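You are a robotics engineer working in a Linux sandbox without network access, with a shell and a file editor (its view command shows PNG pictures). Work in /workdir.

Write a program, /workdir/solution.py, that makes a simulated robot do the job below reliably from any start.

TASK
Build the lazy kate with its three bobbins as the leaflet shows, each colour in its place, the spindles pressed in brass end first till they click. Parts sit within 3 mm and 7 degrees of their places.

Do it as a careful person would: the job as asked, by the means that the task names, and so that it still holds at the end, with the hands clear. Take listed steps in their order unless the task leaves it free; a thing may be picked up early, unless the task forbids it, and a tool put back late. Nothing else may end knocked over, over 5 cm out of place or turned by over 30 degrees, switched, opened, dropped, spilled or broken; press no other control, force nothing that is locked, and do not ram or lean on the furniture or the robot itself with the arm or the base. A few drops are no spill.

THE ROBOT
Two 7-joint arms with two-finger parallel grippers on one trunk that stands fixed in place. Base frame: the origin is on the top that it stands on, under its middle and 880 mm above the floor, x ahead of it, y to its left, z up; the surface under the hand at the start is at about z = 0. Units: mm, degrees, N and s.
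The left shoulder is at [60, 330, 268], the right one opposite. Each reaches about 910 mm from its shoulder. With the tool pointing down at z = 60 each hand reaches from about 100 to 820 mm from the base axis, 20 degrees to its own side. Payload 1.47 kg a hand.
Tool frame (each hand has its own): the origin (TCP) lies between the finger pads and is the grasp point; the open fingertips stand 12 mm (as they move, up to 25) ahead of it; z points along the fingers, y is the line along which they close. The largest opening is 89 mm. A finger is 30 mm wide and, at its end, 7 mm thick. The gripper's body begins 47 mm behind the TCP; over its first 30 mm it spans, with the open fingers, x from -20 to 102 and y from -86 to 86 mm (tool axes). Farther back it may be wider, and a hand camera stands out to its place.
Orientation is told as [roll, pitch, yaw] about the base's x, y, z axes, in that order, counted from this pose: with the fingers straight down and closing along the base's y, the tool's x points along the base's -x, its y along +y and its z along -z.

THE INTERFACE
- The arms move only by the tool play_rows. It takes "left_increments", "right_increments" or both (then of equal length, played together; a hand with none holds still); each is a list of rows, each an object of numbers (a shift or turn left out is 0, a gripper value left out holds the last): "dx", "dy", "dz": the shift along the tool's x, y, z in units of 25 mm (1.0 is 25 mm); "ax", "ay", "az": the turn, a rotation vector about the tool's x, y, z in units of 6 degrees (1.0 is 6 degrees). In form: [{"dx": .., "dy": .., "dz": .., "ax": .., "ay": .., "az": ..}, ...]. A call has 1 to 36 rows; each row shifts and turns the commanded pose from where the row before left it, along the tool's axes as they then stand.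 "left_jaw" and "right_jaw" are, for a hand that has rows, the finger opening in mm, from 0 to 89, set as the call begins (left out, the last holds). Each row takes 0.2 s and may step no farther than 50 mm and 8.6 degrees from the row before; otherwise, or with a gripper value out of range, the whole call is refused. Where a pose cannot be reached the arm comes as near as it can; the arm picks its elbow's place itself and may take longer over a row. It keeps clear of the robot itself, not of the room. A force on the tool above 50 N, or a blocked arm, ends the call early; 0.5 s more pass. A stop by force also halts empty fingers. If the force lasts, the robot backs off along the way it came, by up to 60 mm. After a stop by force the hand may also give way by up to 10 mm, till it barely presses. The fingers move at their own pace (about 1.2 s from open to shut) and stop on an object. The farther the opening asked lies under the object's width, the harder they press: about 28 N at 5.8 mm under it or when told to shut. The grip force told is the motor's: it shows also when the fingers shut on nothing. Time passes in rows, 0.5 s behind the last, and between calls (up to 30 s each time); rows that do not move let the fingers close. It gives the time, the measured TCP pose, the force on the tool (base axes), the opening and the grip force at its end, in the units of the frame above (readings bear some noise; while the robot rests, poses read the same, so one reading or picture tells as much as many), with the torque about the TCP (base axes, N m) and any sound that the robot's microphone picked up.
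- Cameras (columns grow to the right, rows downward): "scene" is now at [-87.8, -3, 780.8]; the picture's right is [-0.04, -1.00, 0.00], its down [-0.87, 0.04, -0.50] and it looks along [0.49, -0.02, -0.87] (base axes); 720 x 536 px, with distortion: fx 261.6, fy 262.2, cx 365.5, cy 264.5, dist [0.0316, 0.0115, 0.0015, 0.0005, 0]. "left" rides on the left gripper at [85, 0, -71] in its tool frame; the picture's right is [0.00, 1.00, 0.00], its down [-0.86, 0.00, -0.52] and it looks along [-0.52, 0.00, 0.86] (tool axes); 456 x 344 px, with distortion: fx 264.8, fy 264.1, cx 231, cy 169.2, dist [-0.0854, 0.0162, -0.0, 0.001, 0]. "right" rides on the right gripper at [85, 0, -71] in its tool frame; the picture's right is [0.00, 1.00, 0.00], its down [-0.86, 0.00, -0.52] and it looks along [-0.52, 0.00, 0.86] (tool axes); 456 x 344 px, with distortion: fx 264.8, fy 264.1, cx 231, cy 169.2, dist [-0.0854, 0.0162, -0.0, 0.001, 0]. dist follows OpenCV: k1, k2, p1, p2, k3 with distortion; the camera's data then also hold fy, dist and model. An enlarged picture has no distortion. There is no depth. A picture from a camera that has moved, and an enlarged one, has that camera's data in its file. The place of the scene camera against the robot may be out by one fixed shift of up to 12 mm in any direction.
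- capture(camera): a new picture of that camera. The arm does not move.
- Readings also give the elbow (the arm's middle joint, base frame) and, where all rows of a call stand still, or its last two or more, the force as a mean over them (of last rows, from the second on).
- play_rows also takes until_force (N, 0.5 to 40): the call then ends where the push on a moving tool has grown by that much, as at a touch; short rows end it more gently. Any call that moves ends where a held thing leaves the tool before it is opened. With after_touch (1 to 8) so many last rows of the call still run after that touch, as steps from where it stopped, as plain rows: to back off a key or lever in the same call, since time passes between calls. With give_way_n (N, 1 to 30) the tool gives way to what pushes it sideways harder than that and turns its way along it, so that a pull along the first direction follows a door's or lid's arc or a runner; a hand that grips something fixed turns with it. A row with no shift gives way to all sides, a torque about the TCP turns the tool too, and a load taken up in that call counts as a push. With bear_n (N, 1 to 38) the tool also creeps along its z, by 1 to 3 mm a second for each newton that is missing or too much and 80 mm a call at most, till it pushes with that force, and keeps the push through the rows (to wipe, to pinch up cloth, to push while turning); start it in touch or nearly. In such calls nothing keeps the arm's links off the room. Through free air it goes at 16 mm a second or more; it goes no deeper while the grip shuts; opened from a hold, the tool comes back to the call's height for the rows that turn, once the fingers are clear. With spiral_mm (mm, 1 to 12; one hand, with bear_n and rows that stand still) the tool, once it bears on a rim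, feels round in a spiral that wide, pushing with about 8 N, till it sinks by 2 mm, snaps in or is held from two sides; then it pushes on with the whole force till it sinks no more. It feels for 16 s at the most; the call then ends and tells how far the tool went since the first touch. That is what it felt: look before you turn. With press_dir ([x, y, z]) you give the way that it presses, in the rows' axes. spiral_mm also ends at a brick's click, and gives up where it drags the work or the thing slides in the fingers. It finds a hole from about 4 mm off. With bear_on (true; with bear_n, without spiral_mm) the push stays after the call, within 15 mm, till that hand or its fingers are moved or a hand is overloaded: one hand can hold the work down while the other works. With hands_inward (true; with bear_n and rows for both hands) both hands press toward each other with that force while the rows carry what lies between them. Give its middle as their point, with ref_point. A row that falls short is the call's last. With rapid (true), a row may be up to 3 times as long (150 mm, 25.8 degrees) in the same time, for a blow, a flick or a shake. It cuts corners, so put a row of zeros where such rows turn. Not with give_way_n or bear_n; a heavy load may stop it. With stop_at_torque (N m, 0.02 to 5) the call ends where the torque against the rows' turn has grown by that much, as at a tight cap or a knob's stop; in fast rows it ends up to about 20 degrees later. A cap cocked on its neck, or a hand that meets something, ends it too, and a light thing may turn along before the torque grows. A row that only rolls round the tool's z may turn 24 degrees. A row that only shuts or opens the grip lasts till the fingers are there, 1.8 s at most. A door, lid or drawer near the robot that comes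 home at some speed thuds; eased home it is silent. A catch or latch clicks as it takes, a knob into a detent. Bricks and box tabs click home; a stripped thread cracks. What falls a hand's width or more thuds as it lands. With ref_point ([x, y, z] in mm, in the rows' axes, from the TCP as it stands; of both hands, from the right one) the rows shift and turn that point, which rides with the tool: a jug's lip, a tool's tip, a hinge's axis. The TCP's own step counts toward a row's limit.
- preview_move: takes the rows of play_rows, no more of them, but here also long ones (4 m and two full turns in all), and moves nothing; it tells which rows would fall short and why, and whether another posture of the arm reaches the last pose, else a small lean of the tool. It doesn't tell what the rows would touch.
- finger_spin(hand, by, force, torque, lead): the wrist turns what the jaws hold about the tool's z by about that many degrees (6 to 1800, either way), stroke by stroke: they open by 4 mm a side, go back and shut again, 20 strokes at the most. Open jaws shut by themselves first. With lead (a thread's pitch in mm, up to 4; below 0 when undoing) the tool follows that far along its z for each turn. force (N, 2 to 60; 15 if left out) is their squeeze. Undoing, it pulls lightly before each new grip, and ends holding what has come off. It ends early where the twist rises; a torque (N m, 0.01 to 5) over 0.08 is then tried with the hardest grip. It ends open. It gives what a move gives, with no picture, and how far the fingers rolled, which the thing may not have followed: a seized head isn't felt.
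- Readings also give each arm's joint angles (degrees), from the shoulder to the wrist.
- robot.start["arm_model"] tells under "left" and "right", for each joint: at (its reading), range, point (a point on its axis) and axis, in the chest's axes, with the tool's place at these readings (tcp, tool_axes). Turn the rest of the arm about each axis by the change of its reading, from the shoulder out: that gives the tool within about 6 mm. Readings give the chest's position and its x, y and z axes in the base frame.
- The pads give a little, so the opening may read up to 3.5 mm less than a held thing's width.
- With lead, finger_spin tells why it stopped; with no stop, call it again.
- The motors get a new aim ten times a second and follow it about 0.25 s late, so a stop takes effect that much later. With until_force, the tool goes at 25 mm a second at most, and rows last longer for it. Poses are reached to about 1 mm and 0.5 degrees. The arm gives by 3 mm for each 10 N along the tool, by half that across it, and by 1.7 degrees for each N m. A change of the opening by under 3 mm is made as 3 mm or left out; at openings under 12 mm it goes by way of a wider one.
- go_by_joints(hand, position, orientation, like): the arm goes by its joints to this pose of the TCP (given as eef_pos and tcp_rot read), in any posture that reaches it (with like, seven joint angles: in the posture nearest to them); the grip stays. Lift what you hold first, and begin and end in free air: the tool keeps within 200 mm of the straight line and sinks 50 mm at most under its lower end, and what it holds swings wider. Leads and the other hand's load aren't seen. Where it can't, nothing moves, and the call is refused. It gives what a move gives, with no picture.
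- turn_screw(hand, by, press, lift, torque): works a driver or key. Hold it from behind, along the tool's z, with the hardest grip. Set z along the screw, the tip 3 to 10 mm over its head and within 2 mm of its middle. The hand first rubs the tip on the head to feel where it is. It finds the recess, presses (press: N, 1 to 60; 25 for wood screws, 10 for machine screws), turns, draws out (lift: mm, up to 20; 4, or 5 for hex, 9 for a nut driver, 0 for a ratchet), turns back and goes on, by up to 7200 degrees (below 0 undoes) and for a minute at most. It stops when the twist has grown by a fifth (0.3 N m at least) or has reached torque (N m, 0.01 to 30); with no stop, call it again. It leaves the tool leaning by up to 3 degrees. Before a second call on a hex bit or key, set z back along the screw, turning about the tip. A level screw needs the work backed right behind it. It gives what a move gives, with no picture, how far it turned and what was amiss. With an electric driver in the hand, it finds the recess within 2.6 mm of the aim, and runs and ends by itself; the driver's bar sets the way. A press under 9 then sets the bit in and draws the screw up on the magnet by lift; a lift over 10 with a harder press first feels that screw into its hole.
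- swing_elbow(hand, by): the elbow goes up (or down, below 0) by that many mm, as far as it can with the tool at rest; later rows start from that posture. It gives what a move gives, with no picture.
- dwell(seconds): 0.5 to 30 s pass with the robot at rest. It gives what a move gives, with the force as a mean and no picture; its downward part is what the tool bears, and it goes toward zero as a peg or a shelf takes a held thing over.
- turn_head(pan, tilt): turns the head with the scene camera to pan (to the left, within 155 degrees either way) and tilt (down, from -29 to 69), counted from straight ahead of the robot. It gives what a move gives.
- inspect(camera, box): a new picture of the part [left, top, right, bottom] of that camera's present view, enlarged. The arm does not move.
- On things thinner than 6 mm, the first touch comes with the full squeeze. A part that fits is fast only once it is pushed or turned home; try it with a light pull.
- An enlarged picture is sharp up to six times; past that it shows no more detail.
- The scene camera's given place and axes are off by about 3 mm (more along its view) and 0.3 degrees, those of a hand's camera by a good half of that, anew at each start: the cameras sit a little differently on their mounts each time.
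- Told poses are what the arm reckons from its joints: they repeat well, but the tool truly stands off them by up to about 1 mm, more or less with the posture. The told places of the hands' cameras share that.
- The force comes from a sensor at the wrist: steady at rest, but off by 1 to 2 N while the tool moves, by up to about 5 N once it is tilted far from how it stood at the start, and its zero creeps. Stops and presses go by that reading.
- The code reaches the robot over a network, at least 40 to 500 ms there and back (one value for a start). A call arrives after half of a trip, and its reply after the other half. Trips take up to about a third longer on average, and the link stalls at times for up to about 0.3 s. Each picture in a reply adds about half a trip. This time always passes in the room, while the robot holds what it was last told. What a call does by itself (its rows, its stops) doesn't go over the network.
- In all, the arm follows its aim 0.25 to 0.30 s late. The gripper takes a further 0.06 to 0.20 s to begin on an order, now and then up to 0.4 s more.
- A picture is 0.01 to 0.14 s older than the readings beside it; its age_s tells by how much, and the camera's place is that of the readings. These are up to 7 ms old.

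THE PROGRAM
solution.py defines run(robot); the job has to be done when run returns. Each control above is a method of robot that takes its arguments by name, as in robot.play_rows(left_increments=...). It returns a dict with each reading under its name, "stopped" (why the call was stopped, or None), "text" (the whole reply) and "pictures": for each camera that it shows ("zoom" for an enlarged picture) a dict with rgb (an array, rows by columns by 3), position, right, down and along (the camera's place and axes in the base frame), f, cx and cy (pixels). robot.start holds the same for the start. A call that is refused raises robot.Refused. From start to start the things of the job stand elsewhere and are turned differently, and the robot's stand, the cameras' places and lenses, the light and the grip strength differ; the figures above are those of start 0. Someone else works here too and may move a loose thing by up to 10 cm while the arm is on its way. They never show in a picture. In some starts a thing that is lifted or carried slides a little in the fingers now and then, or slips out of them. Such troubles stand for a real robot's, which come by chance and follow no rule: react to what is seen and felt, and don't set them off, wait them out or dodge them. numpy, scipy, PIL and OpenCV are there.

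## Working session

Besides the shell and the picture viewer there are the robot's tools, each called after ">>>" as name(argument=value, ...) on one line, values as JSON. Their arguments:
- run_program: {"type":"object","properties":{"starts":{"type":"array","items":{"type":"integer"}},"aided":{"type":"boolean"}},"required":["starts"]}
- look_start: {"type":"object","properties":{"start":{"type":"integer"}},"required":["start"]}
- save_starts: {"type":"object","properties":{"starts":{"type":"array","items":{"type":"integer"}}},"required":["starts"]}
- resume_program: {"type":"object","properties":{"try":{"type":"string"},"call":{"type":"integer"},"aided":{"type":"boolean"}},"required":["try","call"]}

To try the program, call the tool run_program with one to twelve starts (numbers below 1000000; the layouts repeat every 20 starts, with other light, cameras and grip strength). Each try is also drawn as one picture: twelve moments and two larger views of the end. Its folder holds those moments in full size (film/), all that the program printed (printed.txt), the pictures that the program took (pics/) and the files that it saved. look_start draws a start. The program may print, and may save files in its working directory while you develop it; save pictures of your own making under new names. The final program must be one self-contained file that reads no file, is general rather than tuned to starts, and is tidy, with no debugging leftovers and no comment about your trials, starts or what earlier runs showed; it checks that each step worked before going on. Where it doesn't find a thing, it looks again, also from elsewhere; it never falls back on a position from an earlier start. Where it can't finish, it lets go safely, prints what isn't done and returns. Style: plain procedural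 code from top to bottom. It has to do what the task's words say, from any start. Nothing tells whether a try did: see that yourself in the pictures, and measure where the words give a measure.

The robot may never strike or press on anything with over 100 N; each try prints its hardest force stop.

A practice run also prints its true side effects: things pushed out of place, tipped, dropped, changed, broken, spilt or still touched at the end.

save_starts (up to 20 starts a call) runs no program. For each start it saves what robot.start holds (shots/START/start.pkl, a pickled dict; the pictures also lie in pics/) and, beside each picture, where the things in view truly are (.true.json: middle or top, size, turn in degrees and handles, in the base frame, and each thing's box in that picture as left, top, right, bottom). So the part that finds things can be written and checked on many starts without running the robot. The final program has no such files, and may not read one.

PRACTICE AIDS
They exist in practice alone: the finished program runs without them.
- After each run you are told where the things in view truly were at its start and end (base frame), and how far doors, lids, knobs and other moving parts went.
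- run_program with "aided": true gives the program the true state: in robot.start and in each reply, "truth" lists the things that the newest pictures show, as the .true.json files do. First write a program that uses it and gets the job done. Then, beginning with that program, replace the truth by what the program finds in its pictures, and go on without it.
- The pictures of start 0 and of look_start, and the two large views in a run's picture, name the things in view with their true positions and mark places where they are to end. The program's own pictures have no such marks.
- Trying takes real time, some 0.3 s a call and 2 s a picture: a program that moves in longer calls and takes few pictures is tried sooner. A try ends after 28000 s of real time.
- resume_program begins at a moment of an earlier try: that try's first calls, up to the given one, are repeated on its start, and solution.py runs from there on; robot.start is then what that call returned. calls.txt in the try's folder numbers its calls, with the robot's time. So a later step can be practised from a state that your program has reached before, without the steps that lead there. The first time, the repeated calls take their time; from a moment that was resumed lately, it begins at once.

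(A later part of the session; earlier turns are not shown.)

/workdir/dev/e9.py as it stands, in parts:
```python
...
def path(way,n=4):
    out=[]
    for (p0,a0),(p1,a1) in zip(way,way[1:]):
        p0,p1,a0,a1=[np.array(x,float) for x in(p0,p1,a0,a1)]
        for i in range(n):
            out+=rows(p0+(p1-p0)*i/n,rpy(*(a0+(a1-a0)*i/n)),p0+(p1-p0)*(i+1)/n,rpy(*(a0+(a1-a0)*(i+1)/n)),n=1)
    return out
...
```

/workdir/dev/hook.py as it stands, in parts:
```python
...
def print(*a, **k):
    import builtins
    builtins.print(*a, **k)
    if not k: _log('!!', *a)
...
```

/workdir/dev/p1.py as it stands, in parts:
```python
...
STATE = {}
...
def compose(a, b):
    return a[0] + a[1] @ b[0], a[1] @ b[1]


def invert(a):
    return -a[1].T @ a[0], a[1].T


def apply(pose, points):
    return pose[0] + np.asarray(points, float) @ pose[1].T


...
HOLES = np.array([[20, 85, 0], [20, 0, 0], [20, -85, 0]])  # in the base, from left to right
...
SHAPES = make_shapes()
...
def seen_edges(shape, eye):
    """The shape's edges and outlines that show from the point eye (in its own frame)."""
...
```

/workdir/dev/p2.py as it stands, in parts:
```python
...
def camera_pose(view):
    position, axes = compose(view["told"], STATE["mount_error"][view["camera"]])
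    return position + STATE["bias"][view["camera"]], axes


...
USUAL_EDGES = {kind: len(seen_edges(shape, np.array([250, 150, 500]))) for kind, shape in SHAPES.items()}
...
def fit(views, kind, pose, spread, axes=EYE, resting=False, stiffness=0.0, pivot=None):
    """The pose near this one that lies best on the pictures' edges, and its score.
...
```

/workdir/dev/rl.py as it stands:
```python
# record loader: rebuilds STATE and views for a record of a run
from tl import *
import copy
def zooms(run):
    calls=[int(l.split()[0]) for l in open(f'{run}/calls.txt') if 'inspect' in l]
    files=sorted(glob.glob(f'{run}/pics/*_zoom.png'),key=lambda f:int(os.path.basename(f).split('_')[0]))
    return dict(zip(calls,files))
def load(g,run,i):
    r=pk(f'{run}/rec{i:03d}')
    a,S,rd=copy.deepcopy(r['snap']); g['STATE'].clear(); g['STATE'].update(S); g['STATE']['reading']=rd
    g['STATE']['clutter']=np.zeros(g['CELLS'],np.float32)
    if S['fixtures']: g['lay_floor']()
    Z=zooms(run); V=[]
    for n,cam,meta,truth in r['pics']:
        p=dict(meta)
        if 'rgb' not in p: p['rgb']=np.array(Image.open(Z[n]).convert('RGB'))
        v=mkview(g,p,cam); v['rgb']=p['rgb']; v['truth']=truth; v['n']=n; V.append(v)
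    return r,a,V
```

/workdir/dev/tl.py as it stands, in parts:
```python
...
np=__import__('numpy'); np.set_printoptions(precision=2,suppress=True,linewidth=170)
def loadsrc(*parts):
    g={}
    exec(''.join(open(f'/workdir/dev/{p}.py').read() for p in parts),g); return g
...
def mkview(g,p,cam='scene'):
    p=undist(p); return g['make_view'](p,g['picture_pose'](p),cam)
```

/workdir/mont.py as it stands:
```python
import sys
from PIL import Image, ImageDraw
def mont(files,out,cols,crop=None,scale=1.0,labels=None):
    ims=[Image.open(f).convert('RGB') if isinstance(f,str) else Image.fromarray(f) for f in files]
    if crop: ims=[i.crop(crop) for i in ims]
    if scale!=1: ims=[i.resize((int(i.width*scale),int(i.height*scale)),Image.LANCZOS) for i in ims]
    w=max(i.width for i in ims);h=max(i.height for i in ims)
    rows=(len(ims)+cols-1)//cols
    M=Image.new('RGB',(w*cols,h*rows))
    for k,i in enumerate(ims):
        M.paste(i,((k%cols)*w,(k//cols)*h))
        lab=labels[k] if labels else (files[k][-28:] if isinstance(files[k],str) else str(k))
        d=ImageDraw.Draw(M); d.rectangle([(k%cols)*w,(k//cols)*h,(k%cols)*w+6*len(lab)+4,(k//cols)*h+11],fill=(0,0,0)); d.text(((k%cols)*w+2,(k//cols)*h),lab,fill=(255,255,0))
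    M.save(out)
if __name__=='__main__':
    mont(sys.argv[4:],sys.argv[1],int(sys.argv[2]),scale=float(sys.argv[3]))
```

```bash
cd /workdir; grep -l "would meet the other arm" runs/02[0-5]_*/log.txt; grep -n -B14 -A8 "#154 t=214.5" runs/024_*/log.txt | cut -c1-230 | sed 's/^runs[^ ]*log.txt//' ; grep -n -B12 -A10 "#433 t=849.5" runs/024_*/log.txt | cut -c1-230| sed 's/^runs[^ ]*log.txt//'
```

```text
runs/021_start162/log.txt
runs/021_start163/log.txt
runs/022_start171/log.txt
runs/022_start174/log.txt
runs/022_start176/log.txt
runs/024_start206/log.txt
runs/024_start216/log.txt
-140-=== JOB pad None [ 266. -169.   42.] t=202.6 wall=462
-141-   #141 preview right hand would fall short: row 3 (row 3: joint 2, 4 at its end (1 is at the shoulder); short by 52.0 mm and 0.0 degrees; no clear posture reaches the last pose from here; it does wit
-142-   #142 preview right hand would fall short: row 3 (row 3: joint 2, 4 at its end (1 is at the shoulder); short by 52.0 mm and 0.0 degrees; no clear posture reaches the last pose from here; it does wit
-143-   #143 preview right hand would fall short: row 3 (row 3: joint 2, 4 at its end (1 is at the shoulder); short by 52.0 mm and 0.0 degrees; another posture of the arm reaches the last pose)
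-144-   #144 preview right hand would fall short: row 4 (row 4: joint 2, 4 at its end (1 is at the shoulder); short by 52.0 mm and 0.0 degrees; another posture of the arm reaches the last pose)
-145-   #145 preview right hand would fall short: row 2, 3, 4 (row 2: the arm would meet the robot's body; short by 22.0 mm and 6.0 degrees; no clear posture reaches the last pose from here; it does with t
-146-   #146 preview right hand would fall short: row 5 (row 5: joint 2, 4 at its end (1 is at the shoulder); short by 52.0 mm and 0.0 degrees; another posture of the arm reaches the last pose)
-147-   #147 preview right hand would fall short: row 6 (row 6: joint 2, 4 at its end (1 is at the shoulder); short by 52.0 mm and 0.0 degrees; another posture of the arm reaches the last pose)
-148-   #148 preview right hand would fall short: row 7 (row 7: joint 2, 4 at its end (1 is at the shoulder); short by 52.0 mm and 0.0 degrees; another posture of the arm reaches the last pose)
-149-   #149 preview right hand would fall short: row 8 (row 8: joint 2, 4 at its end (1 is at the shoulder); short by 52.0 mm and 0.0 degrees; no clear posture reaches the last pose from here; it does wit
-150-   #150 preview right hand would fall short: row 9 (row 9: joint 2, 4 at its end (1 is at the shoulder); short by 52.0 mm and 0.0 degrees; no clear posture reaches the last pose from here; it does wit
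-151-   #151 t=206.8 r n=4 p=[264.8 -85.4 293.6] r=[0.2, 0.6, -56.7] F=[-0.3, -0.1, -0.2] w=40.3 
-152-   #152 t=209.3 go_by_joints 
-153-first_in_reach[23] #140 (0.4s): left [ 200.8 -292.5   37.6] lean,yaw [ 0.  0. -0.] 53 cost 6.8 open 48 rise None
:154:   #154 t=214.5 l n=29 p=[ 206.8 -261.7  222.5] r=[0.3, -0.2, 49.3] F=[-0.4, 0.1, 0.1] w=47.5  left hand out of reach, approached as far as the arm can: row 22 (row 22: the arm would meet the other ar
-155-   #155 t=215.3 l n=7 p=[ 206.8 -261.4  222.6] r=[0.2, -0.2, 49.3] F=[-0.5, 0.2, 0.0] w=47.5  left hand out of reach, approached as far as the arm can: row 1 (row 1: the arm would meet the other arm; 
-156-   #156 t=216.2 l n=7 p=[ 206.8 -261.4  222.6] r=[0.2, -0.2, 49.3] F=[-0.5, 0.2, 0.0] w=47.5  left hand out of reach, approached as far as the arm can: row 1 (row 1: the arm would meet the other arm; 
-157-   #157 t=217.0 l n=7 p=[ 206.8 -261.4  222.5] r=[0.2, -0.2, 49.3] F=[-0.5, 0.2, -0.1] w=47.5  left hand out of reach, approached as far as the arm can: row 1 (row 1: the arm would meet the other arm;
-158-!! the left hand didn't reach its place
-159-   #158 t=218.7 l n=5 p=[ 206.5 -261.1  293.9] r=[0.2, -0.2, 49.3] F=[-0.2, 0.0, -0.1] w=47.5 
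-160-   #159 t=221.7 go_by_joints 
-161-survey[23] #159 (0.7s): missing [] odd pulley purple [380.1 362.3  17.9] tilt 22.1 q=0.44 | err [-0.9 -1.7  0.9] true tilt 21
-162-   #163 preview right hand would fall short: row 4 (row 4: joint 2, 4 at its end (1 is at the shoulder); short by 52.0 mm and 0.0 degrees; no clear posture reaches the last pose from here; it does wit
-433-   #422 t=828.7 l n=3 p=[265.    3.3 229.3] r=[0.0, 4.2, 55.8] F=[-0.5, 0.0, -0.4] w=34.3 
-434-seen_height[81] #422 (0.1s): 0.8534742571363552 knob  [265.3   0.6 173.5] tilt 0.0 q=0.00 | err [ 1.3 -1.4 -0.5] true tilt 0
-435-=== JOB knob None [265.2 -84.6 173.5] t=828.7 wall=2497
-436-   #424 t=831.9 l n=4 p=[265.4   3.2 295.4] r=[0.1, 4.1, 55.8] F=[-0.9, 0.1, -0.8] w=34.3 
-437-   #425 t=834.8 go_by_joints 
-438-first_in_reach[82] #423 (0.0s): right [ 224.4 -278.6   37.9] lean,yaw [ 0. -0.  0.] -60 cost -10.8 open 40 rise None
-439-   #427 t=838.4 r n=10 p=[ 223.4 -279.4  119.8] r=[-0.4, -0.2, -59.5] F=[-0.6, 0.2, 0.5] w=39.8 
-440-look_closely[82] #427 (0.3s): knob  [ 223.5 -280.2   25.5] tilt 0.0 q=0.82 | err [ 0.5 -0.2 -0.5] true tilt 0
-441-first_in_reach[83] #428 (0.0s): right [ 223.5 -280.2   37.9] lean,yaw [ 0. -0.  0.] -60 cost -21.0 open 40 rise None
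-442-   #430 t=841.3 r n=1 p=[ 222.3 -280.5  119.6] r=[-0.3, -0.2, -59.4] F=[-0.5, 0.0, 0.4] w=39.8 
-443-   #431 t=845.9 r n=17 g p=[ 223.9 -280.    38.6] r=[-0.3, -0.1, -59.4] F=[-0.4, -0.1, 0.2] w=39.8 
-444-   #432 t=848.3 r n=1 p=[ 223.9 -280.1   38.6] r=[-0.3, -0.1, -59.5] F=[-0.1, 0.2, 0.3] w=22.2 
:445:   #433 t=849.5 r n=6 p=[ 223.9 -280.1   38.6] r=[-0.3, -0.1, -59.5] F=[-0.4, 0.0, 0.2] w=22.2  right hand out of reach, approached as far as the arm can: row 1 (row 1: joint 4 at its end (1 is at the
-446-first_in_reach[83] #433 (0.0s): right [265.3 -84.8 186.6] lean,yaw [-0.1 -0.1  0. ] -60 cost 0.0 open None rise 0.0
-447-   #435 t=854.2 r n=15 p=[265.4 -84.  136.1] r=[0.0, 0.2, -59.7] F=[-0.3, -6.5, 3.5] w=22.2 
-448-   #436 t=856.4 r n=6 p=[265.3 -83.8 215.4] r=[-0.3, -0.4, -59.9] F=[-0.3, 0.0, 0.2] w=22.2 
-449-check_grip[83] #436 (0.2s): knob  [265.2 -84.1 202.1] tilt 0.4 q=0.41 | err [ 0.2 -0.1  0.1] true tilt 1 grip [-0.1 -0.2 13.3] up [-0.1  0. ]
-450-   #438 t=858.7 r n=1 p=[265.5 -84.2 208.4] r=[-0.3, -0.4, -59.9] F=[-0.5, 0.3, 0.2] w=22.2 
-451-   #439 t=861.1 r n=7 g p=[265.  -83.9 183.2] r=[-0.3, -0.4, -59.9] F=[-0.2, 0.4, 0.2] w=22.2 
-452-check_grip[84] #439 (0.3s): knob  [265.  -84.5 169.6] tilt 0.4 q=0.44 | err [-0.  -0.5 -0.4] true tilt 1 grip [-0.4 -0.3 13.6] up [-0.1  0. ]
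-453-   #441 t=863.6 r n=1 p=[265.  -84.  183.1] r=[-0.3, -0.4, -59.9] F=[-0.2, 0.2, 0.2] w=34.3  heard: thud
-454-   #442 t=865.2 r n=3 p=[265.2 -84.6 228.6] r=[-0.3, -0.4, -59.9] F=[-0.3, 0.6, 0.2] w=34.3 
-455-seen_height[85] #442 (0.1s): None knob  [265.2 -84.6 173.5] tilt 0.0 q=0.00 | err [ 13.2  20.4 150.5] true tilt 89
```

```bash
cd /workdir; grep -E "^(!!|=== JOB|check_grip|survey|put_down|seen_height)" runs/024_start205/log.txt | cut -c1-190 | sed -n 1,140p
```

```text
survey[1] #24 (16.1s): missing [] odd pulley orange [413.2 317.3  35.3] tilt 37.4 q=0.49 | err [-10.8  -8.7  15.3] true tilt 0
=== JOB spindle None [265.1  50.1 100. ] t=41.5 wall=100
check_grip[3] #37 (0.2s): spindle  [265.2  49.2 134.6] tilt 0.2 q=0.42 grip [-1.1 -0.3 36.7] up [-0.   0.1]
seen_height[5] #49 (0.1s): -0.4306306189373714 spindle  [265.1  50.1 100. ] tilt 0.0 q=0.00
=== JOB spindle None [265.3 -34.9 100. ] t=90.2 wall=187
check_grip[7] #60 (0.2s): spindle  [265.3 -37.6 134.4] tilt 0.7 q=0.42 grip [-0.9 -0.1 37. ] up [-0.2 -0. ]
seen_height[9] #74 (0.1s): -0.6405212459207803 spindle  [265.3 -34.9 100. ] tilt 0.0 q=0.00
=== JOB spindle None [ 265.5 -119.9  100. ] t=122.7 wall=271
check_grip[11] #85 (0.2s): spindle  [ 266.5 -122.3  133.8] tilt 0.4 q=0.38 grip [-2.   0.  35.4] up [0.1 0. ]
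seen_height[13] #98 (0.1s): -1.0109595012384318 spindle  [ 265.5 -119.9  100. ] tilt 0.0 q=0.00
=== JOB pad None [265.1  50.1  42. ] t=153.6 wall=350
check_grip[15] #109 (0.2s): pad  [264.1  49.8 195.1] tilt 0.1 q=0.50 | err [ 0.1 -0.2  0.1] true tilt 1 grip [ 0.4 -0.3 21.9] up [-0.1 -0. ]
check_grip[16] #112 (0.2s): pad  [265.1  50.  111.1] tilt 0.1 q=0.36 | err [0.1 0.  0.1] true tilt 1 grip [ 0.5 -0.1 22. ] up [-0.1 -0. ]
seen_height[17] #115 (0.2s): 1.163075569843798 pad  [265.1  50.1  42. ] tilt 0.0 q=0.00 | err [ 0.1 -0.9  0. ] true tilt 0
=== JOB pad None [265.3 -34.9  42. ] t=181.5 wall=407
check_grip[19] #126 (0.2s): pad  [264.  -33.9 195.2] tilt 0.3 q=0.37 | err [0.  0.1 0.2] true tilt 0 grip [-0.2  0.4 21.1] up [-0.1 -0. ]
check_grip[20] #129 (0.2s): pad  [264.6 -34.3 110.3] tilt 0.3 q=0.26 | err [-0.4  0.7  0.3] true tilt 0 grip [ 0.1 -0.4 21.4] up [-0.1 -0. ]
seen_height[21] #132 (0.2s): 0.9224186791466593 pad  [265.3 -34.9  42. ] tilt 0.0 q=0.00 | err [0.3 0.1 0. ] true tilt 0
=== JOB pad None [ 265.5 -119.9   42. ] t=208.8 wall=473
!! the pad slipped out of the fingers
seen_height[23] #148 (0.1s): None pad  [ 265.5 -119.9   42. ] tilt 0.0 q=0.00 | err [  0.5 -84.9   0. ] true tilt 0
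seen_height[24] #152 (0.1s): None pad  [ 265.5 -119.9   42. ] tilt 0.0 q=0.00 | err [  0.5 -84.9   0. ] true tilt 0
seen_height[25] #156 (0.1s): None pad  [ 265.5 -119.9   42. ] tilt 0.0 q=0.00 | err [  0.5 -84.9   0. ] true tilt 0
!! the pad isn't in its place
survey[26] #159 (1.7s): missing [] odd pulley orange [413.2 317.3  35.3] tilt 37.4 q=0.49 | err [-10.8  -8.7  15.3] true tilt 0
check_grip[28] #172 (0.2s): pad  [ 266.4 -120.7  194. ] tilt 0.2 q=0.32 | err [ 0.4 -0.7 -0. ] true tilt 1 grip [ 0.2 -0.4 21.4] up [0.1 0. ]
check_grip[29] #178 (0.1s): pad  [ 264.9 -120.   111.5] tilt 0.2 q=0.23 | err [-0.1 -0.  -0.5] true tilt 1 grip [ 0.4 -0.3 21.7] up [0.1 0. ]
seen_height[30] #181 (0.2s): 1.9189264857719337 pad  [ 265.5 -119.9   42. ] tilt 0.0 q=0.00 | err [ 0.5 -0.9  0. ] true tilt 0
=== JOB pulley teal [265.1  50.1  54. ] t=291.6 wall=633
check_grip[32] #192 (0.2s): pulley teal [265.8  49.3 199.2] tilt 0.1 q=0.45 | err [-0.2  0.3  0.2] true tilt 0 grip [ 0.3  0.1 14. ] up [ 0.2 -0. ]
check_grip[33] #197 (0.2s): pulley teal [264.2  51.1 119.9] tilt 2.7 q=0.31 | err [ 0.2  0.1 -0.1] true tilt 3 grip [ 0.3  0.  12.7] up [-2.4 -0. ]
seen_height[34] #200 (0.2s): 1.1848906083453699 pulley teal [265.1  50.1  54. ] tilt 0.0 q=0.00 | err [ 0.1 -0.9  0. ] true tilt 0
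=== JOB pulley orange [265.2 -34.8  54. ] t=323.6 wall=724
!! the pulley slipped out of the fingers
seen_height[37] #217 (0.2s): None pulley orange [265.2 -34.8  54. ] tilt 0.0 q=0.00 | err [  0.2 -85.8   0. ] true tilt 0
seen_height[38] #221 (0.2s): None pulley orange [265.2 -34.8  54. ] tilt 0.0 q=0.00 | err [  0.2 -85.8   0. ] true tilt 0
seen_height[39] #225 (0.2s): None pulley orange [265.2 -34.8  54. ] tilt 0.0 q=0.00 | err [  0.2 -85.8   0. ] true tilt 0
!! the pulley isn't in its place
survey[40] #228 (1.0s): missing [] odd 
check_grip[42] #241 (0.2s): pulley orange [263.3 -33.9 197.9] tilt 0.1 q=0.49 | err [-0.7  0.1 -0.1] true tilt 0 grip [ 0.5  0.4 15.1] up [-0.1 -0. ]
check_grip[43] #245 (0.2s): pulley orange [264.7 -34.2 116.9] tilt 0.2 q=0.39 | err [-0.3 -0.2 -0.1] true tilt 0 grip [ 0.8 -0.1 14.6] up [-0.1 -0. ]
seen_height[44] #248 (0.2s): 1.3659991194223835 pulley orange [265.2 -34.8  54. ] tilt 0.0 q=0.00 | err [0.2 0.2 0. ] true tilt 0
=== JOB pulley purple [ 265.4 -119.9   54. ] t=402.8 wall=858
check_grip[46] #259 (0.3s): pulley purple [ 265.2 -119.9  199.7] tilt 0.2 q=0.48 | err [0.2 0.1 0.7] true tilt 0 grip [ 0.5  0.1 14.9] up [ 0.1 -0. ]
check_grip[47] #262 (0.2s): pulley purple [ 264.9 -119.7  117.4] tilt 0.1 q=0.40 | err [-0.1  0.3 -0.6] true tilt 0 grip [ 0.7  0.2 15.1] up [ 0.1 -0. ]
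seen_height[48] #265 (0.2s): 1.6292165584087428 pulley purple [ 265.4 -119.9   54. ] tilt 0.0 q=0.00 | err [0.4 0.1 0. ] true tilt 0
=== JOB core teal [265.   50.3  97. ] t=431.4 wall=913
check_grip[50] #277 (0.2s): core teal [263.7  49.8 238. ] tilt 0.1 q=0.46 | err [ 2.7  5.8 -5. ] true tilt 0 grip [-0.3 -0.1 30.4] up [ 0. -0.]
check_grip[51] #286 (0.2s): core teal [266.   53.6 111.6] tilt 0.9 q=0.26 | err [ 2.   3.6 -2.4] true tilt 1 grip [ 0.7 -0.1 20.2] up [-1.2 -0. ]
seen_height[52] #289 (0.2s): -0.43934742536842464 core teal [265.   50.3  97. ] tilt 0.0 q=0.00 | err [ 1.  -0.7  0. ] true tilt 0
=== JOB core orange [265.1 -34.7  97. ] t=475.9 wall=1122
check_grip[54] #300 (0.2s): core orange [268.3 -29.1 211. ] tilt 12.0 q=0.15 | err [ 0.3 -0.1 -0. ] true tilt 12 grip [-6.8  0.1 54.8] up [11.7 -0. ]
check_grip[55] #309 (0.2s): core orange [269.4 -38.3 211. ] tilt 7.0 q=0.14 | err [ -0.6  -0.3 -10. ] true tilt 5 grip [-7.   0.4 42.3] up [19.4 -0. ]
check_grip[56] #311 (0.2s): core orange [268.8 -38.2 241.4] tilt 5.8 q=0.30 | err [-0.2 -0.2  1.4] true tilt 5 grip [-4.1  0.4 30.7] up [18.2 -0. ]
!! the core has swung in the fingers
put_down[57] #312 (0.2s): None
survey[57] #319 (0.7s): missing [] odd core orange [252.7 244.8  53.9] tilt 0.0 q=0.00 | err [-0.3 -0.2  1.9] true tilt 0
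check_grip[59] #332 (0.2s): core orange [265.4 -35.1 229.3] tilt 0.2 q=0.51 | err [ 0.4 -0.1 -0.7] true tilt 0 grip [ 0.5  0.3 35.9] up [-0.3  0. ]
check_grip[60] #335 (0.3s): core orange [265.3 -33.9  96.4] tilt 0.2 q=0.35 | err [ 0.3  1.1 -0.6] true tilt 0 grip [ 0.5 -0.1 36.3] up [-0.3  0. ]
seen_height[61] #338 (0.2s): -0.3150967472002151 core orange [265.1 -34.7  97. ] tilt 0.0 q=0.00 | err [0.1 0.3 0. ] true tilt 0
=== JOB core purple [ 265.3 -119.9   97. ] t=560.9 wall=1480
check_grip[63] #349 (0.2s): core purple [ 265.4 -120.1  230.2] tilt 0.2 q=0.48 | err [ 0.4 -0.1  0.2] true tilt 0 grip [-0.   0.3 36.7] up [-0.1 -0. ]
check_grip[64] #352 (0.2s): core purple [ 265.6 -119.3   96.4] tilt 0.1 q=0.34 | err [-0.4  0.7 -0.6] true tilt 0 grip [-0.2  0.  36.9] up [-0.1 -0. ]
seen_height[65] #355 (0.2s): 0.18168815962769713 core purple [ 265.3 -119.9   97. ] tilt 0.0 q=0.00 | err [-0.7 -0.9  0. ] true tilt 0
=== JOB disc teal [265.2  50.8 137.5] t=595.8 wall=1618
check_grip[67] #368 (0.2s): disc teal [265.5  51.2 194.6] tilt 0.3 q=0.43 | err [0.5 0.2 0.6] true tilt 0 grip [-0.3 -0.2 17.2] up [-0.1  0. ]
check_grip[68] #373 (0.3s): disc teal [265.7  51.  137.6] tilt 0.3 q=0.34 | err [ 0.7 -0.   0.6] true tilt 0 grip [-0.1  0.1 17.5] up [-0.1  0. ]
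seen_height[69] #376 (0.1s): 0.5410393940486244 disc teal [265.2  50.8 137.5] tilt 0.0 q=0.00 | err [ 0.2 -0.2  0.5] true tilt 0
=== JOB disc orange [265.1 -34.6 137.5] t=632.7 wall=1757
check_grip[71] #387 (0.2s): disc orange [264.9 -34.3 194. ] tilt 0.1 q=0.41 | err [ 0.9 -0.3  0. ] true tilt 0 grip [ 0.3  0.2 16.3] up [-0.  0.]
check_grip[72] #390 (0.2s): disc orange [265.6 -34.4 137.6] tilt 0.1 q=0.30 | err [ 0.6 -0.4  0.6] true tilt 0 grip [ 0.6 -0.1 16.3] up [-0.  0.]
seen_height[73] #393 (0.1s): 1.1253448510030353 disc orange [265.1 -34.6 137.5] tilt 0.0 q=0.00 | err [ 0.1 -0.6  0.5] true tilt 0
=== JOB disc purple [ 265.4 -119.8  137.5] t=661.6 wall=1841
!! the disc slipped out of the fingers
seen_height[75] #407 (0.1s): None disc purple [ 265.4 -119.8  137.5] tilt 0.0 q=0.00 | err [  0.4 -85.8   0.5] true tilt 0
seen_height[76] #411 (0.1s): None disc purple [ 265.4 -119.8  137.5] tilt 0.0 q=0.00 | err [  0.4 -85.8   0.5] true tilt 0
seen_height[77] #415 (0.1s): None disc purple [ 265.4 -119.8  137.5] tilt 0.0 q=0.00 | err [  0.4 -85.8   0.5] true tilt 0
!! the disc isn't in its place
survey[78] #418 (1.0s): missing [] odd 
check_grip[80] #431 (0.3s): disc purple [ 264.9 -119.5  196.1] tilt 0.5 q=0.44 | err [-0.1  0.5  0.1] true tilt 0 grip [-0.1  0.1 16.9] up [0.1 0. ]
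check_grip[81] #434 (0.3s): disc purple [ 265.7 -119.3  137.9] tilt 0.2 q=0.36 | err [ 0.7 -0.3  0.9] true tilt 0 grip [-0.1  0.1 17.2] up [0.1 0. ]
seen_height[82] #437 (0.1s): 0.5817260510537494 disc purple [ 265.4 -119.8  137.5] tilt 0.0 q=0.00 | err [ 0.4 -0.8  0.5] true tilt 0
=== JOB bar None [265.3 -34.5 155. ] t=729.8 wall=2016
check_grip[84] #452 (0.2s): bar  [265.6 -35.2 195.3] tilt 0.3 q=0.51 | err [ 0.6 -0.2 -0.7] true tilt 6 grip [ 0.5  0.4 23.3] up [ 0.2 -0. ]
check_grip[85] #459 (0.2s): bar  [265.5 -34.  155.6] tilt 0.4 q=0.46 | err [0.5 0.  0.6] true tilt 4 grip [ 0.5  0.3 22.3] up [ 0.2 -0. ]
seen_height[86] #462 (0.1s): -0.06731803147982873 bar  [265.3 -34.5 155. ] tilt 0.0 q=0.00 | err [ 0.3 -0.5  0. ] true tilt 0
=== JOB knob None [265.3  50.9 173.5] t=764.7 wall=2152
check_grip[88] #473 (0.3s): knob  [265.9  49.5 202.5] tilt 2.7 q=0.40 | err [ 0.9 -1.5 -1.5] true tilt 0 grip [-1.  -0.3 14.2] up [-2.8  0. ]
check_grip[89] #478 (0.3s): knob  [264.5  52.4 182.8] tilt 3.2 q=0.10 | err [ 1.5 -1.6 -2.2] true tilt 21 grip [-1.9 -0.   2.7] up [-5.6  0. ]
seen_height[90] #481 (0.1s): 0.48817662425258845 knob  [265.3  50.9 173.5] tilt 0.0 q=0.00 | err [ 1.3 -0.1 -0.5] true tilt 0
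=== JOB knob None [265.2 -34.5 173.5] t=793.7 wall=2250
check_grip[92] #493 (0.3s): knob  [265.1 -35.5 203.5] tilt 2.1 q=0.33 | err [ 1.1 -1.5 -0.5] true tilt 0 grip [-1.6 -0.2 14.1] up [-2.3 -0. ]
check_grip[93] #498 (0.3s): knob  [264.9 -34.4 176.5] tilt 0.5 q=0.32 | err [-0.1 -0.4 -0.5] true tilt 3 grip [-1.9 -0.6  9.2] up [-2.3 -0. ]
seen_height[94] #501 (0.1s): 0.5635404117513758 knob  [265.2 -34.5 173.5] tilt 0.0 q=0.00 | err [ 0.2 -0.5 -0.5] true tilt 0
=== JOB knob None [ 265.4 -119.6  173.5] t=823.0 wall=2358
check_grip[96] #514 (0.2s): knob  [ 265.9 -120.1  202.9] tilt 0.1 q=0.37 | err [-0.1  0.9 -1.1] true tilt 1 grip [-0.3  0.1 13.5] up [0. 0.]
check_grip[97] #521 (0.3s): knob  [ 264.3 -121.   182.9] tilt 15.4 q=0.23 | err [ 0.3  1.  -1.1] true tilt 17 grip [-0.9  0.1  3.3] up [15.4  0. ]
check_grip[98] #525 (0.2s): knob  [ 264.8 -120.6  203.2] tilt 15.6 q=0.35 | err [ 0.8  1.4 -0.8] true tilt 13 grip [-0.8  0.5  3.2] up [15.4 -0. ]
!! the knob has turned in the fingers
put_down[99] #526 (0.2s): None
survey[99] #533 (0.7s): missing [] odd knob  [271.5 305.1  36.7] tilt 0.1 q=0.00 | err [-1.5  1.1 10.7] true tilt 0
check_grip[101] #546 (0.3s): knob  [ 264.7 -119.9  202.4] tilt 0.1 q=0.38 | err [-0.3  0.1 -0.6] true tilt 0 grip [ 0.4 -0.1 12.4] up [-0.2  0. ]
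check_grip[102] #551 (0.3s): knob  [ 268.5 -121.3  185.5] tilt 0.7 q=0.21 | err [-1.5 -1.3  0.5] true tilt 35 grip [ 0.4 -0.  -1.1] up [-0.2  0. ]
check_grip[103] #554 (0.3s): knob  [ 268.8 -120.7  204.8] tilt 0.7 q=0.27 | err [-1.2 -1.7  0.8] true tilt 35 grip [ 0.4  0.2 -1.4] up [-0.2  0. ]
!! the knob has turned in the fingers
put_down[104] #555 (0.2s): None
survey[104] #562 (1.1s): missing [] odd knob  [311.8 201.5  24.1] tilt 90.0 q=0.69 | err [-0.2 -1.5  1.1] true tilt 89
check_grip[106] #576 (0.3s): knob  [ 266.8 -119.8  202.9] tilt 0.1 q=0.27 | err [-1.2  0.2 -0.1] true tilt 0 grip [ 0.  -0.1 15.4] up [56.4  0. ]
check_grip[107] #582 (0.3s): knob  [ 270.  -120.8  190.5] tilt 9.9 q=0.12 | err [-0.   0.2  0.5] true tilt 23 grip [12.8  0.3 15.6] up [57.3  0. ]
check_grip[108] #585 (0.3s): knob  [ 270.6 -120.9  202.7] tilt 29.0 q=0.31 | err [ 0.6  0.1 -1.3] true tilt 23 grip [11.9  0.5 16.3] up [53.8  0. ]
!! the knob has swung in the fingers
put_down[109] #586 (0.2s): None
survey[109] #594 (0.7s): missing [] odd knob  [242.6 241.   29.3] tilt 90.1 q=0.00 | err [0.6 1.  6.3] true tilt 89
check_grip[111] #608 (0.3s): knob  [ 266.5 -119.1  203.5] tilt 0.2 q=0.29 | err [ 0.5 -1.1  1.5] true tilt 1 grip [ 1.  -0.1 15.9] up [56.4 -0. ]
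check_grip[112] #614 (0.3s): knob  [ 263.9 -116.2  191.5] tilt 0.6 q=0.14 | err [ 1.9 -3.2  4.5] true tilt 36 grip [15.  -0.5 13.4] up [56.6 -0. ]
check_grip[113] #617 (0.3s): knob  [ 263.6 -115.9  203.4] tilt 0.6 q=0.34 | err [ 1.6 -3.9  3.4] true tilt 36 grip [14.6 -0.4 13.5] up [56.6 -0. ]
check_grip[114] #621 (0.3s): knob  [ 265.3 -118.6  190.4] tilt 1.6 q=0.31 | err [ 0.3 -3.6  3.4] true tilt 40 grip [15.4 -0.3 13.5] up [56.6 -0. ]
check_grip[115] #623 (0.3s): knob  [ 264.8 -118.7  203. ] tilt 1.5 q=0.30 | err [-0.2 -3.7  4. ] true tilt 40 grip [15.7 -0.7 13.5] up [56.6 -0. ]
check_grip[116] #627 (0.3s): knob  [ 268.2 -116.8  189.8] tilt 53.6 q=0.27 | err [ 0.2 -2.8  1.8] true tilt 49 grip [15.1 -0.4 15.5] up [40.1 -0. ]
check_grip[117] #630 (0.3s): knob  [ 267.8 -117.   202.9] tilt 53.3 q=0.42 | err [-0.2 -3.   2.9] true tilt 49 grip [15.5 -0.4 15.7] up [40.1 -0. ]
!! the knob has swung in the fingers
put_down[118] #631 (0.4s): None
survey[118] #643 (0.7s): missing [] odd knob  [ 305.2 -352.1   26.2] tilt 179.7 q=0.00 | err [0.2 2.9 0.2] true tilt 180
check_grip[120] #655 (0.3s): knob  [371.3   2.5 327.6] tilt 79.4 q=0.38 | err [ 0.3  2.5 -2.4] true tilt 89 grip [-2.2 -0.7 16. ] up [10.2  0. ]
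!! the left hand didn't get the knob from the other
put_down[121] #662 (0.2s): None
survey[121] #669 (0.7s): missing [] odd knob  [ 287.7 -355.1   24.4] tilt 179.7 q=0.00 | err [ 0.7 -1.1 -1.6] true tilt 180
check_grip[123] #681 (0.3s): knob  [371.9   0.  328.2] tilt 89.2 q=0.41 | err [-0.1  0.   0.2] true tilt 89 grip [ 1.1 -0.9 12.8] up [0.2 0. ]
```

```bash
cd /workdir; ls runs/024_start205 | head; ls runs/024_start205/pics | tail -4; cat dev/tl.py; python3 - <<'E'
import pickle
r=pickle.load(open('/workdir/runs/024_start205/rec119.pkl','rb'))
for n,c,m,t in r['pics'][:1]:
    print(n,c,m.keys()); 
    for o in t: print(o)
E
```

```text
calls.txt
film
film.png
log.txt
pics
printed.txt
rec000.pkl
rec001.pkl
rec002.pkl
rec003.pkl
739_zoom.json
739_zoom.png
742_zoom.json
742_zoom.png
import sys,pickle,glob,time,json,os
from PIL import Image
sys.path.insert(0,'/workdir')
from mont import mont
np=__import__('numpy'); np.set_printoptions(precision=2,suppress=True,linewidth=170)
def loadsrc(*parts):
    g={}
    exec(''.join(open(f'/workdir/dev/{p}.py').read() for p in parts),g); return g
def pk(f): return pickle.load(open(f if f.endswith('.pkl') else f+'.pkl','rb'))
def undist(p):
    import cv2
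    if 'dist' not in p: return p
    K=np.array([[p['f'],0,p['cx']],[0,p['fy'],p['cy']],[0,0,1]]);K2=K.copy();K2[1,1]=K[0,0]
    q={k:v for k,v in p.items() if k!='dist'}; q['rgb']=cv2.undistort(p['rgb'],K,np.array(p['dist'],float),None,K2); return q
def draw(g,view,rgb,things,s=2,box=None,col=(255,0,0)):
    import cv2
    im=cv2.resize(rgb,None,fx=s,fy=s,interpolation=cv2.INTER_CUBIC); P=[]
    for t in things:
        pts,_,ok=g['template'](view,t['kind'],t['pose']); px=(g['project'](view,g['apply'](t['pose'],pts))+.5)*s-.5; P.append(px)
        for u,v in px[ok]: cv2.circle(im,(int(round(u*8)),int(round(v*8))),8 if s>1 else 4,col,-1,cv2.LINE_AA,3)
    if box:
        P=np.vstack(P); c=(P.min(0)+P.max(0))/2; r=max((P.max(0)-P.min(0)).max()*.62,20)
        im=cv2.warpAffine(im,np.array([[1,0,r-c[0]],[0,1,r-c[1]]])*box/2/r,(box,box),flags=cv2.INTER_LINEAR)
    return im
def toolpose(g,d,h):
    from scipy.spatial.transform import Rotation as Rot
    return np.array(d['state'][h+'_eef_pos']),Rot.from_euler('xyz',d['state'][h+'_tcp_rot'],degrees=True).as_matrix()@np.diag([-1.,1,-1])

def mkview(g,p,cam='scene'):
    p=undist(p); return g['make_view'](p,g['picture_pose'](p),cam)
649 right dict_keys(['position', 'right', 'down', 'along', 'f', 'cx', 'cy', 'age_s'])
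{'name': 'felt brake pad', 'centre': [263.0, -125.0, 42.0], 'size': [32.0, 30.0, 8.0], 'yaw': -39.0, 'tilt': 0, 'foot_top_z': [38.0, 46.0]}
{'name': 'bobbin pulley', 'centre': [265.0, 45.0, 54.0], 'size': [56.0, 56.0, 16.0], 'yaw': -87.0, 'tilt': 0, 'foot_top_z': [46.0, 62.0]}
{'name': 'bobbin core', 'centre': [265.0, 45.0, 97.0], 'size': [22.0, 21.0, 80.0], 'yaw': -86.0, 'tilt': 0, 'foot_top_z': [57.0, 137.0]}
{'name': 'bobbin end disc', 'centre': [265.0, 45.0, 137.0], 'size': [56.0, 56.0, 11.0], 'yaw': 57.0, 'tilt': 0, 'foot_top_z': [132.0, 143.0]}
{'name': 'spindle knob', 'centre': [305.0, -355.0, 26.0], 'size': [24.0, 24.0, 27.0], 'yaw': -23.0, 'tilt': 180, 'foot_top_z': [12.0, 39.0]}
{'name': 'felt brake pad', 'centre': [265.0, 45.0, 42.0], 'size': [32.0, 30.0, 8.0], 'yaw': -79.0, 'tilt': 0, 'foot_top_z': [38.0, 46.0]}
{'name': 'bobbin pulley', 'centre': [264.0, -40.0, 54.0], 'size': [56.0, 56.0, 16.0], 'yaw': -85.0, 'tilt': 0, 'foot_top_z': [46.0, 62.0]}
{'name': 'bobbin core', 'centre': [264.0, -41.0, 97.0], 'size': [22.0, 21.0, 80.0], 'yaw': -52.0, 'tilt': 0, 'foot_top_z': [57.0, 137.0]}
{'name': 'bobbin end disc', 'centre': [264.0, -41.0, 137.0], 'size': [56.0, 56.0, 11.0], 'yaw': 116.0, 'tilt': 0, 'foot_top_z': [132.0, 143.0]}
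{'name': 'spindle knob', 'centre': [264.0, 45.0, 175.0], 'size': [24.0, 24.0, 27.0], 'yaw': 165.0, 'tilt': 3, 'foot_top_z': [161.0, 190.0]}
{'name': 'felt brake pad', 'centre': [264.0, -40.0, 42.0], 'size': [32.0, 30.0, 8.0], 'yaw': -95.0, 'tilt': 0, 'foot_top_z': [38.0, 46.0]}
{'name': 'bobbin pulley', 'centre': [263.0, -125.0, 54.0], 'size': [56.0, 56.0, 16.0], 'yaw': -177.0, 'tilt': 0, 'foot_top_z': [46.0, 62.0]}
{'name': 'bobbin core', 'centre': [262.0, -125.0, 97.0], 'size': [22.0, 21.0, 80.0], 'yaw': -45.0, 'tilt': 0, 'foot_top_z': [57.0, 137.0]}
{'name': 'bobbin end disc', 'centre': [263.0, -125.0, 137.0], 'size': [56.0, 56.0, 11.0], 'yaw': -162.0, 'tilt': 0, 'foot_top_z': [132.0, 143.0]}
{'name': 'spindle knob', 'centre': [263.0, -40.0, 174.0], 'size': [24.0, 24.0, 27.0], 'yaw': -81.0, 'tilt': 3, 'foot_top_z': [160.0, 188.0]}
{'name': 'top bar', 'centre': [264.0, -40.0, 155.0], 'size': [210.0, 24.0, 10.0], 'yaw': -91.0, 'tilt': 3, 'foot_top_z': [148.0, 163.0]}
```

```bash
cd /workdir/dev; cat > u24.py <<'E'
# base fit in END pictures
from rl import *
import re
g=loadsrc('p1','p2','p3','p4','p5'); globals().update(g)
for run in sorted(glob.glob('/workdir/runs/'+sys.argv[1])):
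    try: r,a,V=load(g,run,1)
    except Exception as e: continue
    if r['name']!='survey': continue
    base=STATE['fixtures']['base']['pose']
    def f(v,p):
        s,_=fit([v],'base',p,[5,5,0,0,0,1.5]); return fit([v],'base',s,[1,1,0,0,0,.3])
    ref,q0=f(V[1],base)
    fs=sorted(glob.glob(f'{run}/pics/*_zoom.png'),key=lambda f:int(os.path.basename(f).split('_')[0]))[-1]
    p=json.load(open(fs[:-4]+'.json')); p['rgb']=np.array(Image.open(fs).convert('RGB'))
    if p['position'][2]<700: continue
    v=mkview(g,p,'scene'); s,q=f(v,base)
    n=sum(l.startswith('=== JOB') for l in open(run+'/log.txt'))
    print(run[-3:],n,'ref',(apply(ref,HOLES)-apply(base,HOLES))[[0,2],:2].ravel().round(1),round(q0,2),'end',(apply(s,HOLES)-apply(base,HOLES))[[0,2],:2].ravel().round(1),round(q,2),flush=True)
E
cat ../runs/024_start205/pics/742_zoom.json; python3 u24.py '02[04]*'
```

```text
{"position": [-84.8, -0.1, 783.8], "right": [-0.0009, -1.0, 0.0], "down": [-0.8483, 0.0008, -0.5295], "along": [0.5295, -0.0005, -0.8483], "f": 1706.9, "cx": 268.3, "cy": 108.3, "age_s": 0.036}140 20 ref [-1.2 -0.8 -0.5 -0.8] 0.64 end [ 0.9 -1.4 -0.1 -1.4] 0.21
147 20 ref [-0.8 -1.  -1.4 -1. ] 0.65 end [-1.1 -1.1 -1.5 -1.1] 0.26
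150 20 ref [-0.3 -1.3 -1.4 -1.3] 0.66 end [ 0.4 -1.3 -1.4 -1.3] 0.23
155 20 ref [-1.  -0.7 -1.  -0.7] 0.76 end [-1.  -0.3 -0.1 -0.3] 0.3
201 20 ref [-1.   0.2  1.   0.2] 0.7 end [-1.6  0.8  1.1  0.8] 0.27
204 20 ref [-0.5  0.4  0.6  0.4] 0.64 end [3.3 0.1 4.7 0.1] 0.22
205 19 ref [0.5 0.2 0.5 0.2] 0.62 end [ 1.5 -5.7 -2.3 -5.7] 0.3
206 20 ref [ 0.1  0.2 -0.   0.2] 0.75 end [1.3 2.6 1.2 2.6] 0.24
211 20 ref [0.3 0.1 0.2 0.1] 0.73 end [-0.1  0.6  0.5  0.6] 0.26
212 20 ref [-0.5  0.2  0.6  0.2] 0.74 end [-0.7  0.5  0.6  0.5] 0.27
213 20 ref [0.4 0.2 0.  0.2] 0.66 end [0.  0.4 0.5 0.4] 0.27
214 18 ref [-0.5  0.4  0.2  0.4] 0.66 end [-22.5  39.7 -22.4  39.7] 0.16
216 20 ref [0.3 0.3 0.4 0.3] 0.75 end [-0.5  1.3  0.3  1.3] 0.25
217 20 ref [-0.7  0.7  1.   0.7] 0.72 end [ 1.9 -1.1  1.3 -1.1] 0.28
218 20 ref [-0.2  0.3 -0.   0.3] 0.79 end [0.1 0.8 0.3 0.8] 0.31
219 20 ref [0.5 0.1 0.9 0.1] 0.46 end [ 4.2 -1.1 -1.2 -1. ] 0.2
```

```bash
cd /workdir/dev; cat > u24.py <<'E'
# compound base fit in END pictures
from rl import *
import re
g=loadsrc('p1','p2','p3','p4','p5'); globals().update(g)
def kate(view):
    base=STATE['fixtures']['base']; things=[base]+STATE['built']; eye=camera_pose(view)[0]; edges=[]
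    for thing in things:
        own = seen_edges(SHAPES[thing["kind"]], apply(invert(thing["pose"]), eye))
        local = compose(invert(base["pose"]), thing["pose"])
        edges.append(np.c_[apply(local, own[:, :3]), own[:, 3:] @ local[1].T])
    SHAPES["kate"] = dict(SHAPES["base"], edges=np.vstack(edges)); USUAL_EDGES['kate']=len(np.vstack(edges))
    s,_=fit([view],'kate',base['pose'],[5,5,0,0,0,1.5]); return fit([view],'kate',s,[1,1,0,0,0,.3])
for run in sorted(glob.glob('/workdir/runs/'+sys.argv[1])):
    last=int(sorted(glob.glob(run+'/rec*.pkl'))[-1][-7:-4])
    r,a,V=load(g,run,last)
    base=STATE['fixtures']['base']['pose']
    fs=sorted(glob.glob(f'{run}/pics/*_zoom.png'),key=lambda f:int(os.path.basename(f).split('_')[0]))[-1]
    p=json.load(open(fs[:-4]+'.json')); p['rgb']=np.array(Image.open(fs).convert('RGB'))
    if p['position'][2]<700: continue
    v=mkview(g,p,'scene'); t0=time.time(); s,q=kate(v)
    T=sorted([o['centre'][:2] for w in V for o in w['truth'] or [] if o['name']=='felt brake pad'],key=lambda c:-c[1])
    H=apply(base,HOLES)[:,:2]
    print(run[-3:],len(STATE['built']),(apply(s,HOLES)-apply(base,HOLES))[[0,2],:2].ravel().round(1),round(q,2),'true',np.r_[T[0]-H[0],T[-1]-H[2]].round(1) if T else '',round(time.time()-t0,1),flush=True)
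E
python3 u24.py '02[04]*'
```

```text
140 19 [-0.8 -0.9 -0.9 -0.9] 0.17 true [ 0.3 -0.5 -0.2 -0.5] 0.3
147 19 [-2.2 -0.4 -1.1 -0.4] 0.19 true [-0.6 -0.2  1.1 -0.2] 0.2
150 19 [ 0.  -0.8 -1.5 -0.8] 0.19 true [ 1.3  0.8  0.2 -0.2] 0.2
155 19 [-0.4 -0.3 -1.  -0.3] 0.2 true [-1.   0.5 -1.1  0.5] 0.2
201 19 [-1.2  0.6  1.3  0.6] 0.21 true [-0.2  1.1  0.6  1.1] 0.2
204 19 [-1.   0.7  0.9  0.7] 0.18 true [0.8 1.5 0.6 0.5] 0.2
205 18 [ 0.8 -5.3 -2.  -5.3] 0.17 true [-0.1 -5.1 -2.5 -5.1] 0.2
206 19 [1.3 2.6 1.4 2.6] 0.22 true [0.6 3.2 1.5 2.2] 0.2
211 19 [0.  0.6 0.7 0.6] 0.21 true [-0.2  0.9 -0.2  0.9] 0.2
212 19 [-1.1  1.   0.2  1. ] 0.19 true [0.2 1.3 0.5 1.3] 0.2
213 19 [0.2 1.2 0.4 1.2] 0.2 true [0.1 0.  0.5 0. ] 0.2
214 17 [-22.5  -6.1 -22.1  -6.1] 0.02 true [ -9.3 128.8  22.5 130.8] 0.3
216 19 [-0.2  1.   0.5  1. ] 0.23 true [-0.6  0.   0.   0. ] 0.2
217 19 [ 0.8 -0.4  1.  -0.4] 0.18 true [ 2.9 -1.2 -0.1 -1.2] 0.2
218 19 [0.3 0.7 0.  0.7] 0.2 true [0.3 0.6 0.2 0.6] 0.2
219 19 [-0.7  1.4 -0.1  1.4] 0.14 true [-0.2  0.6  0.   0.6] 0.3
```

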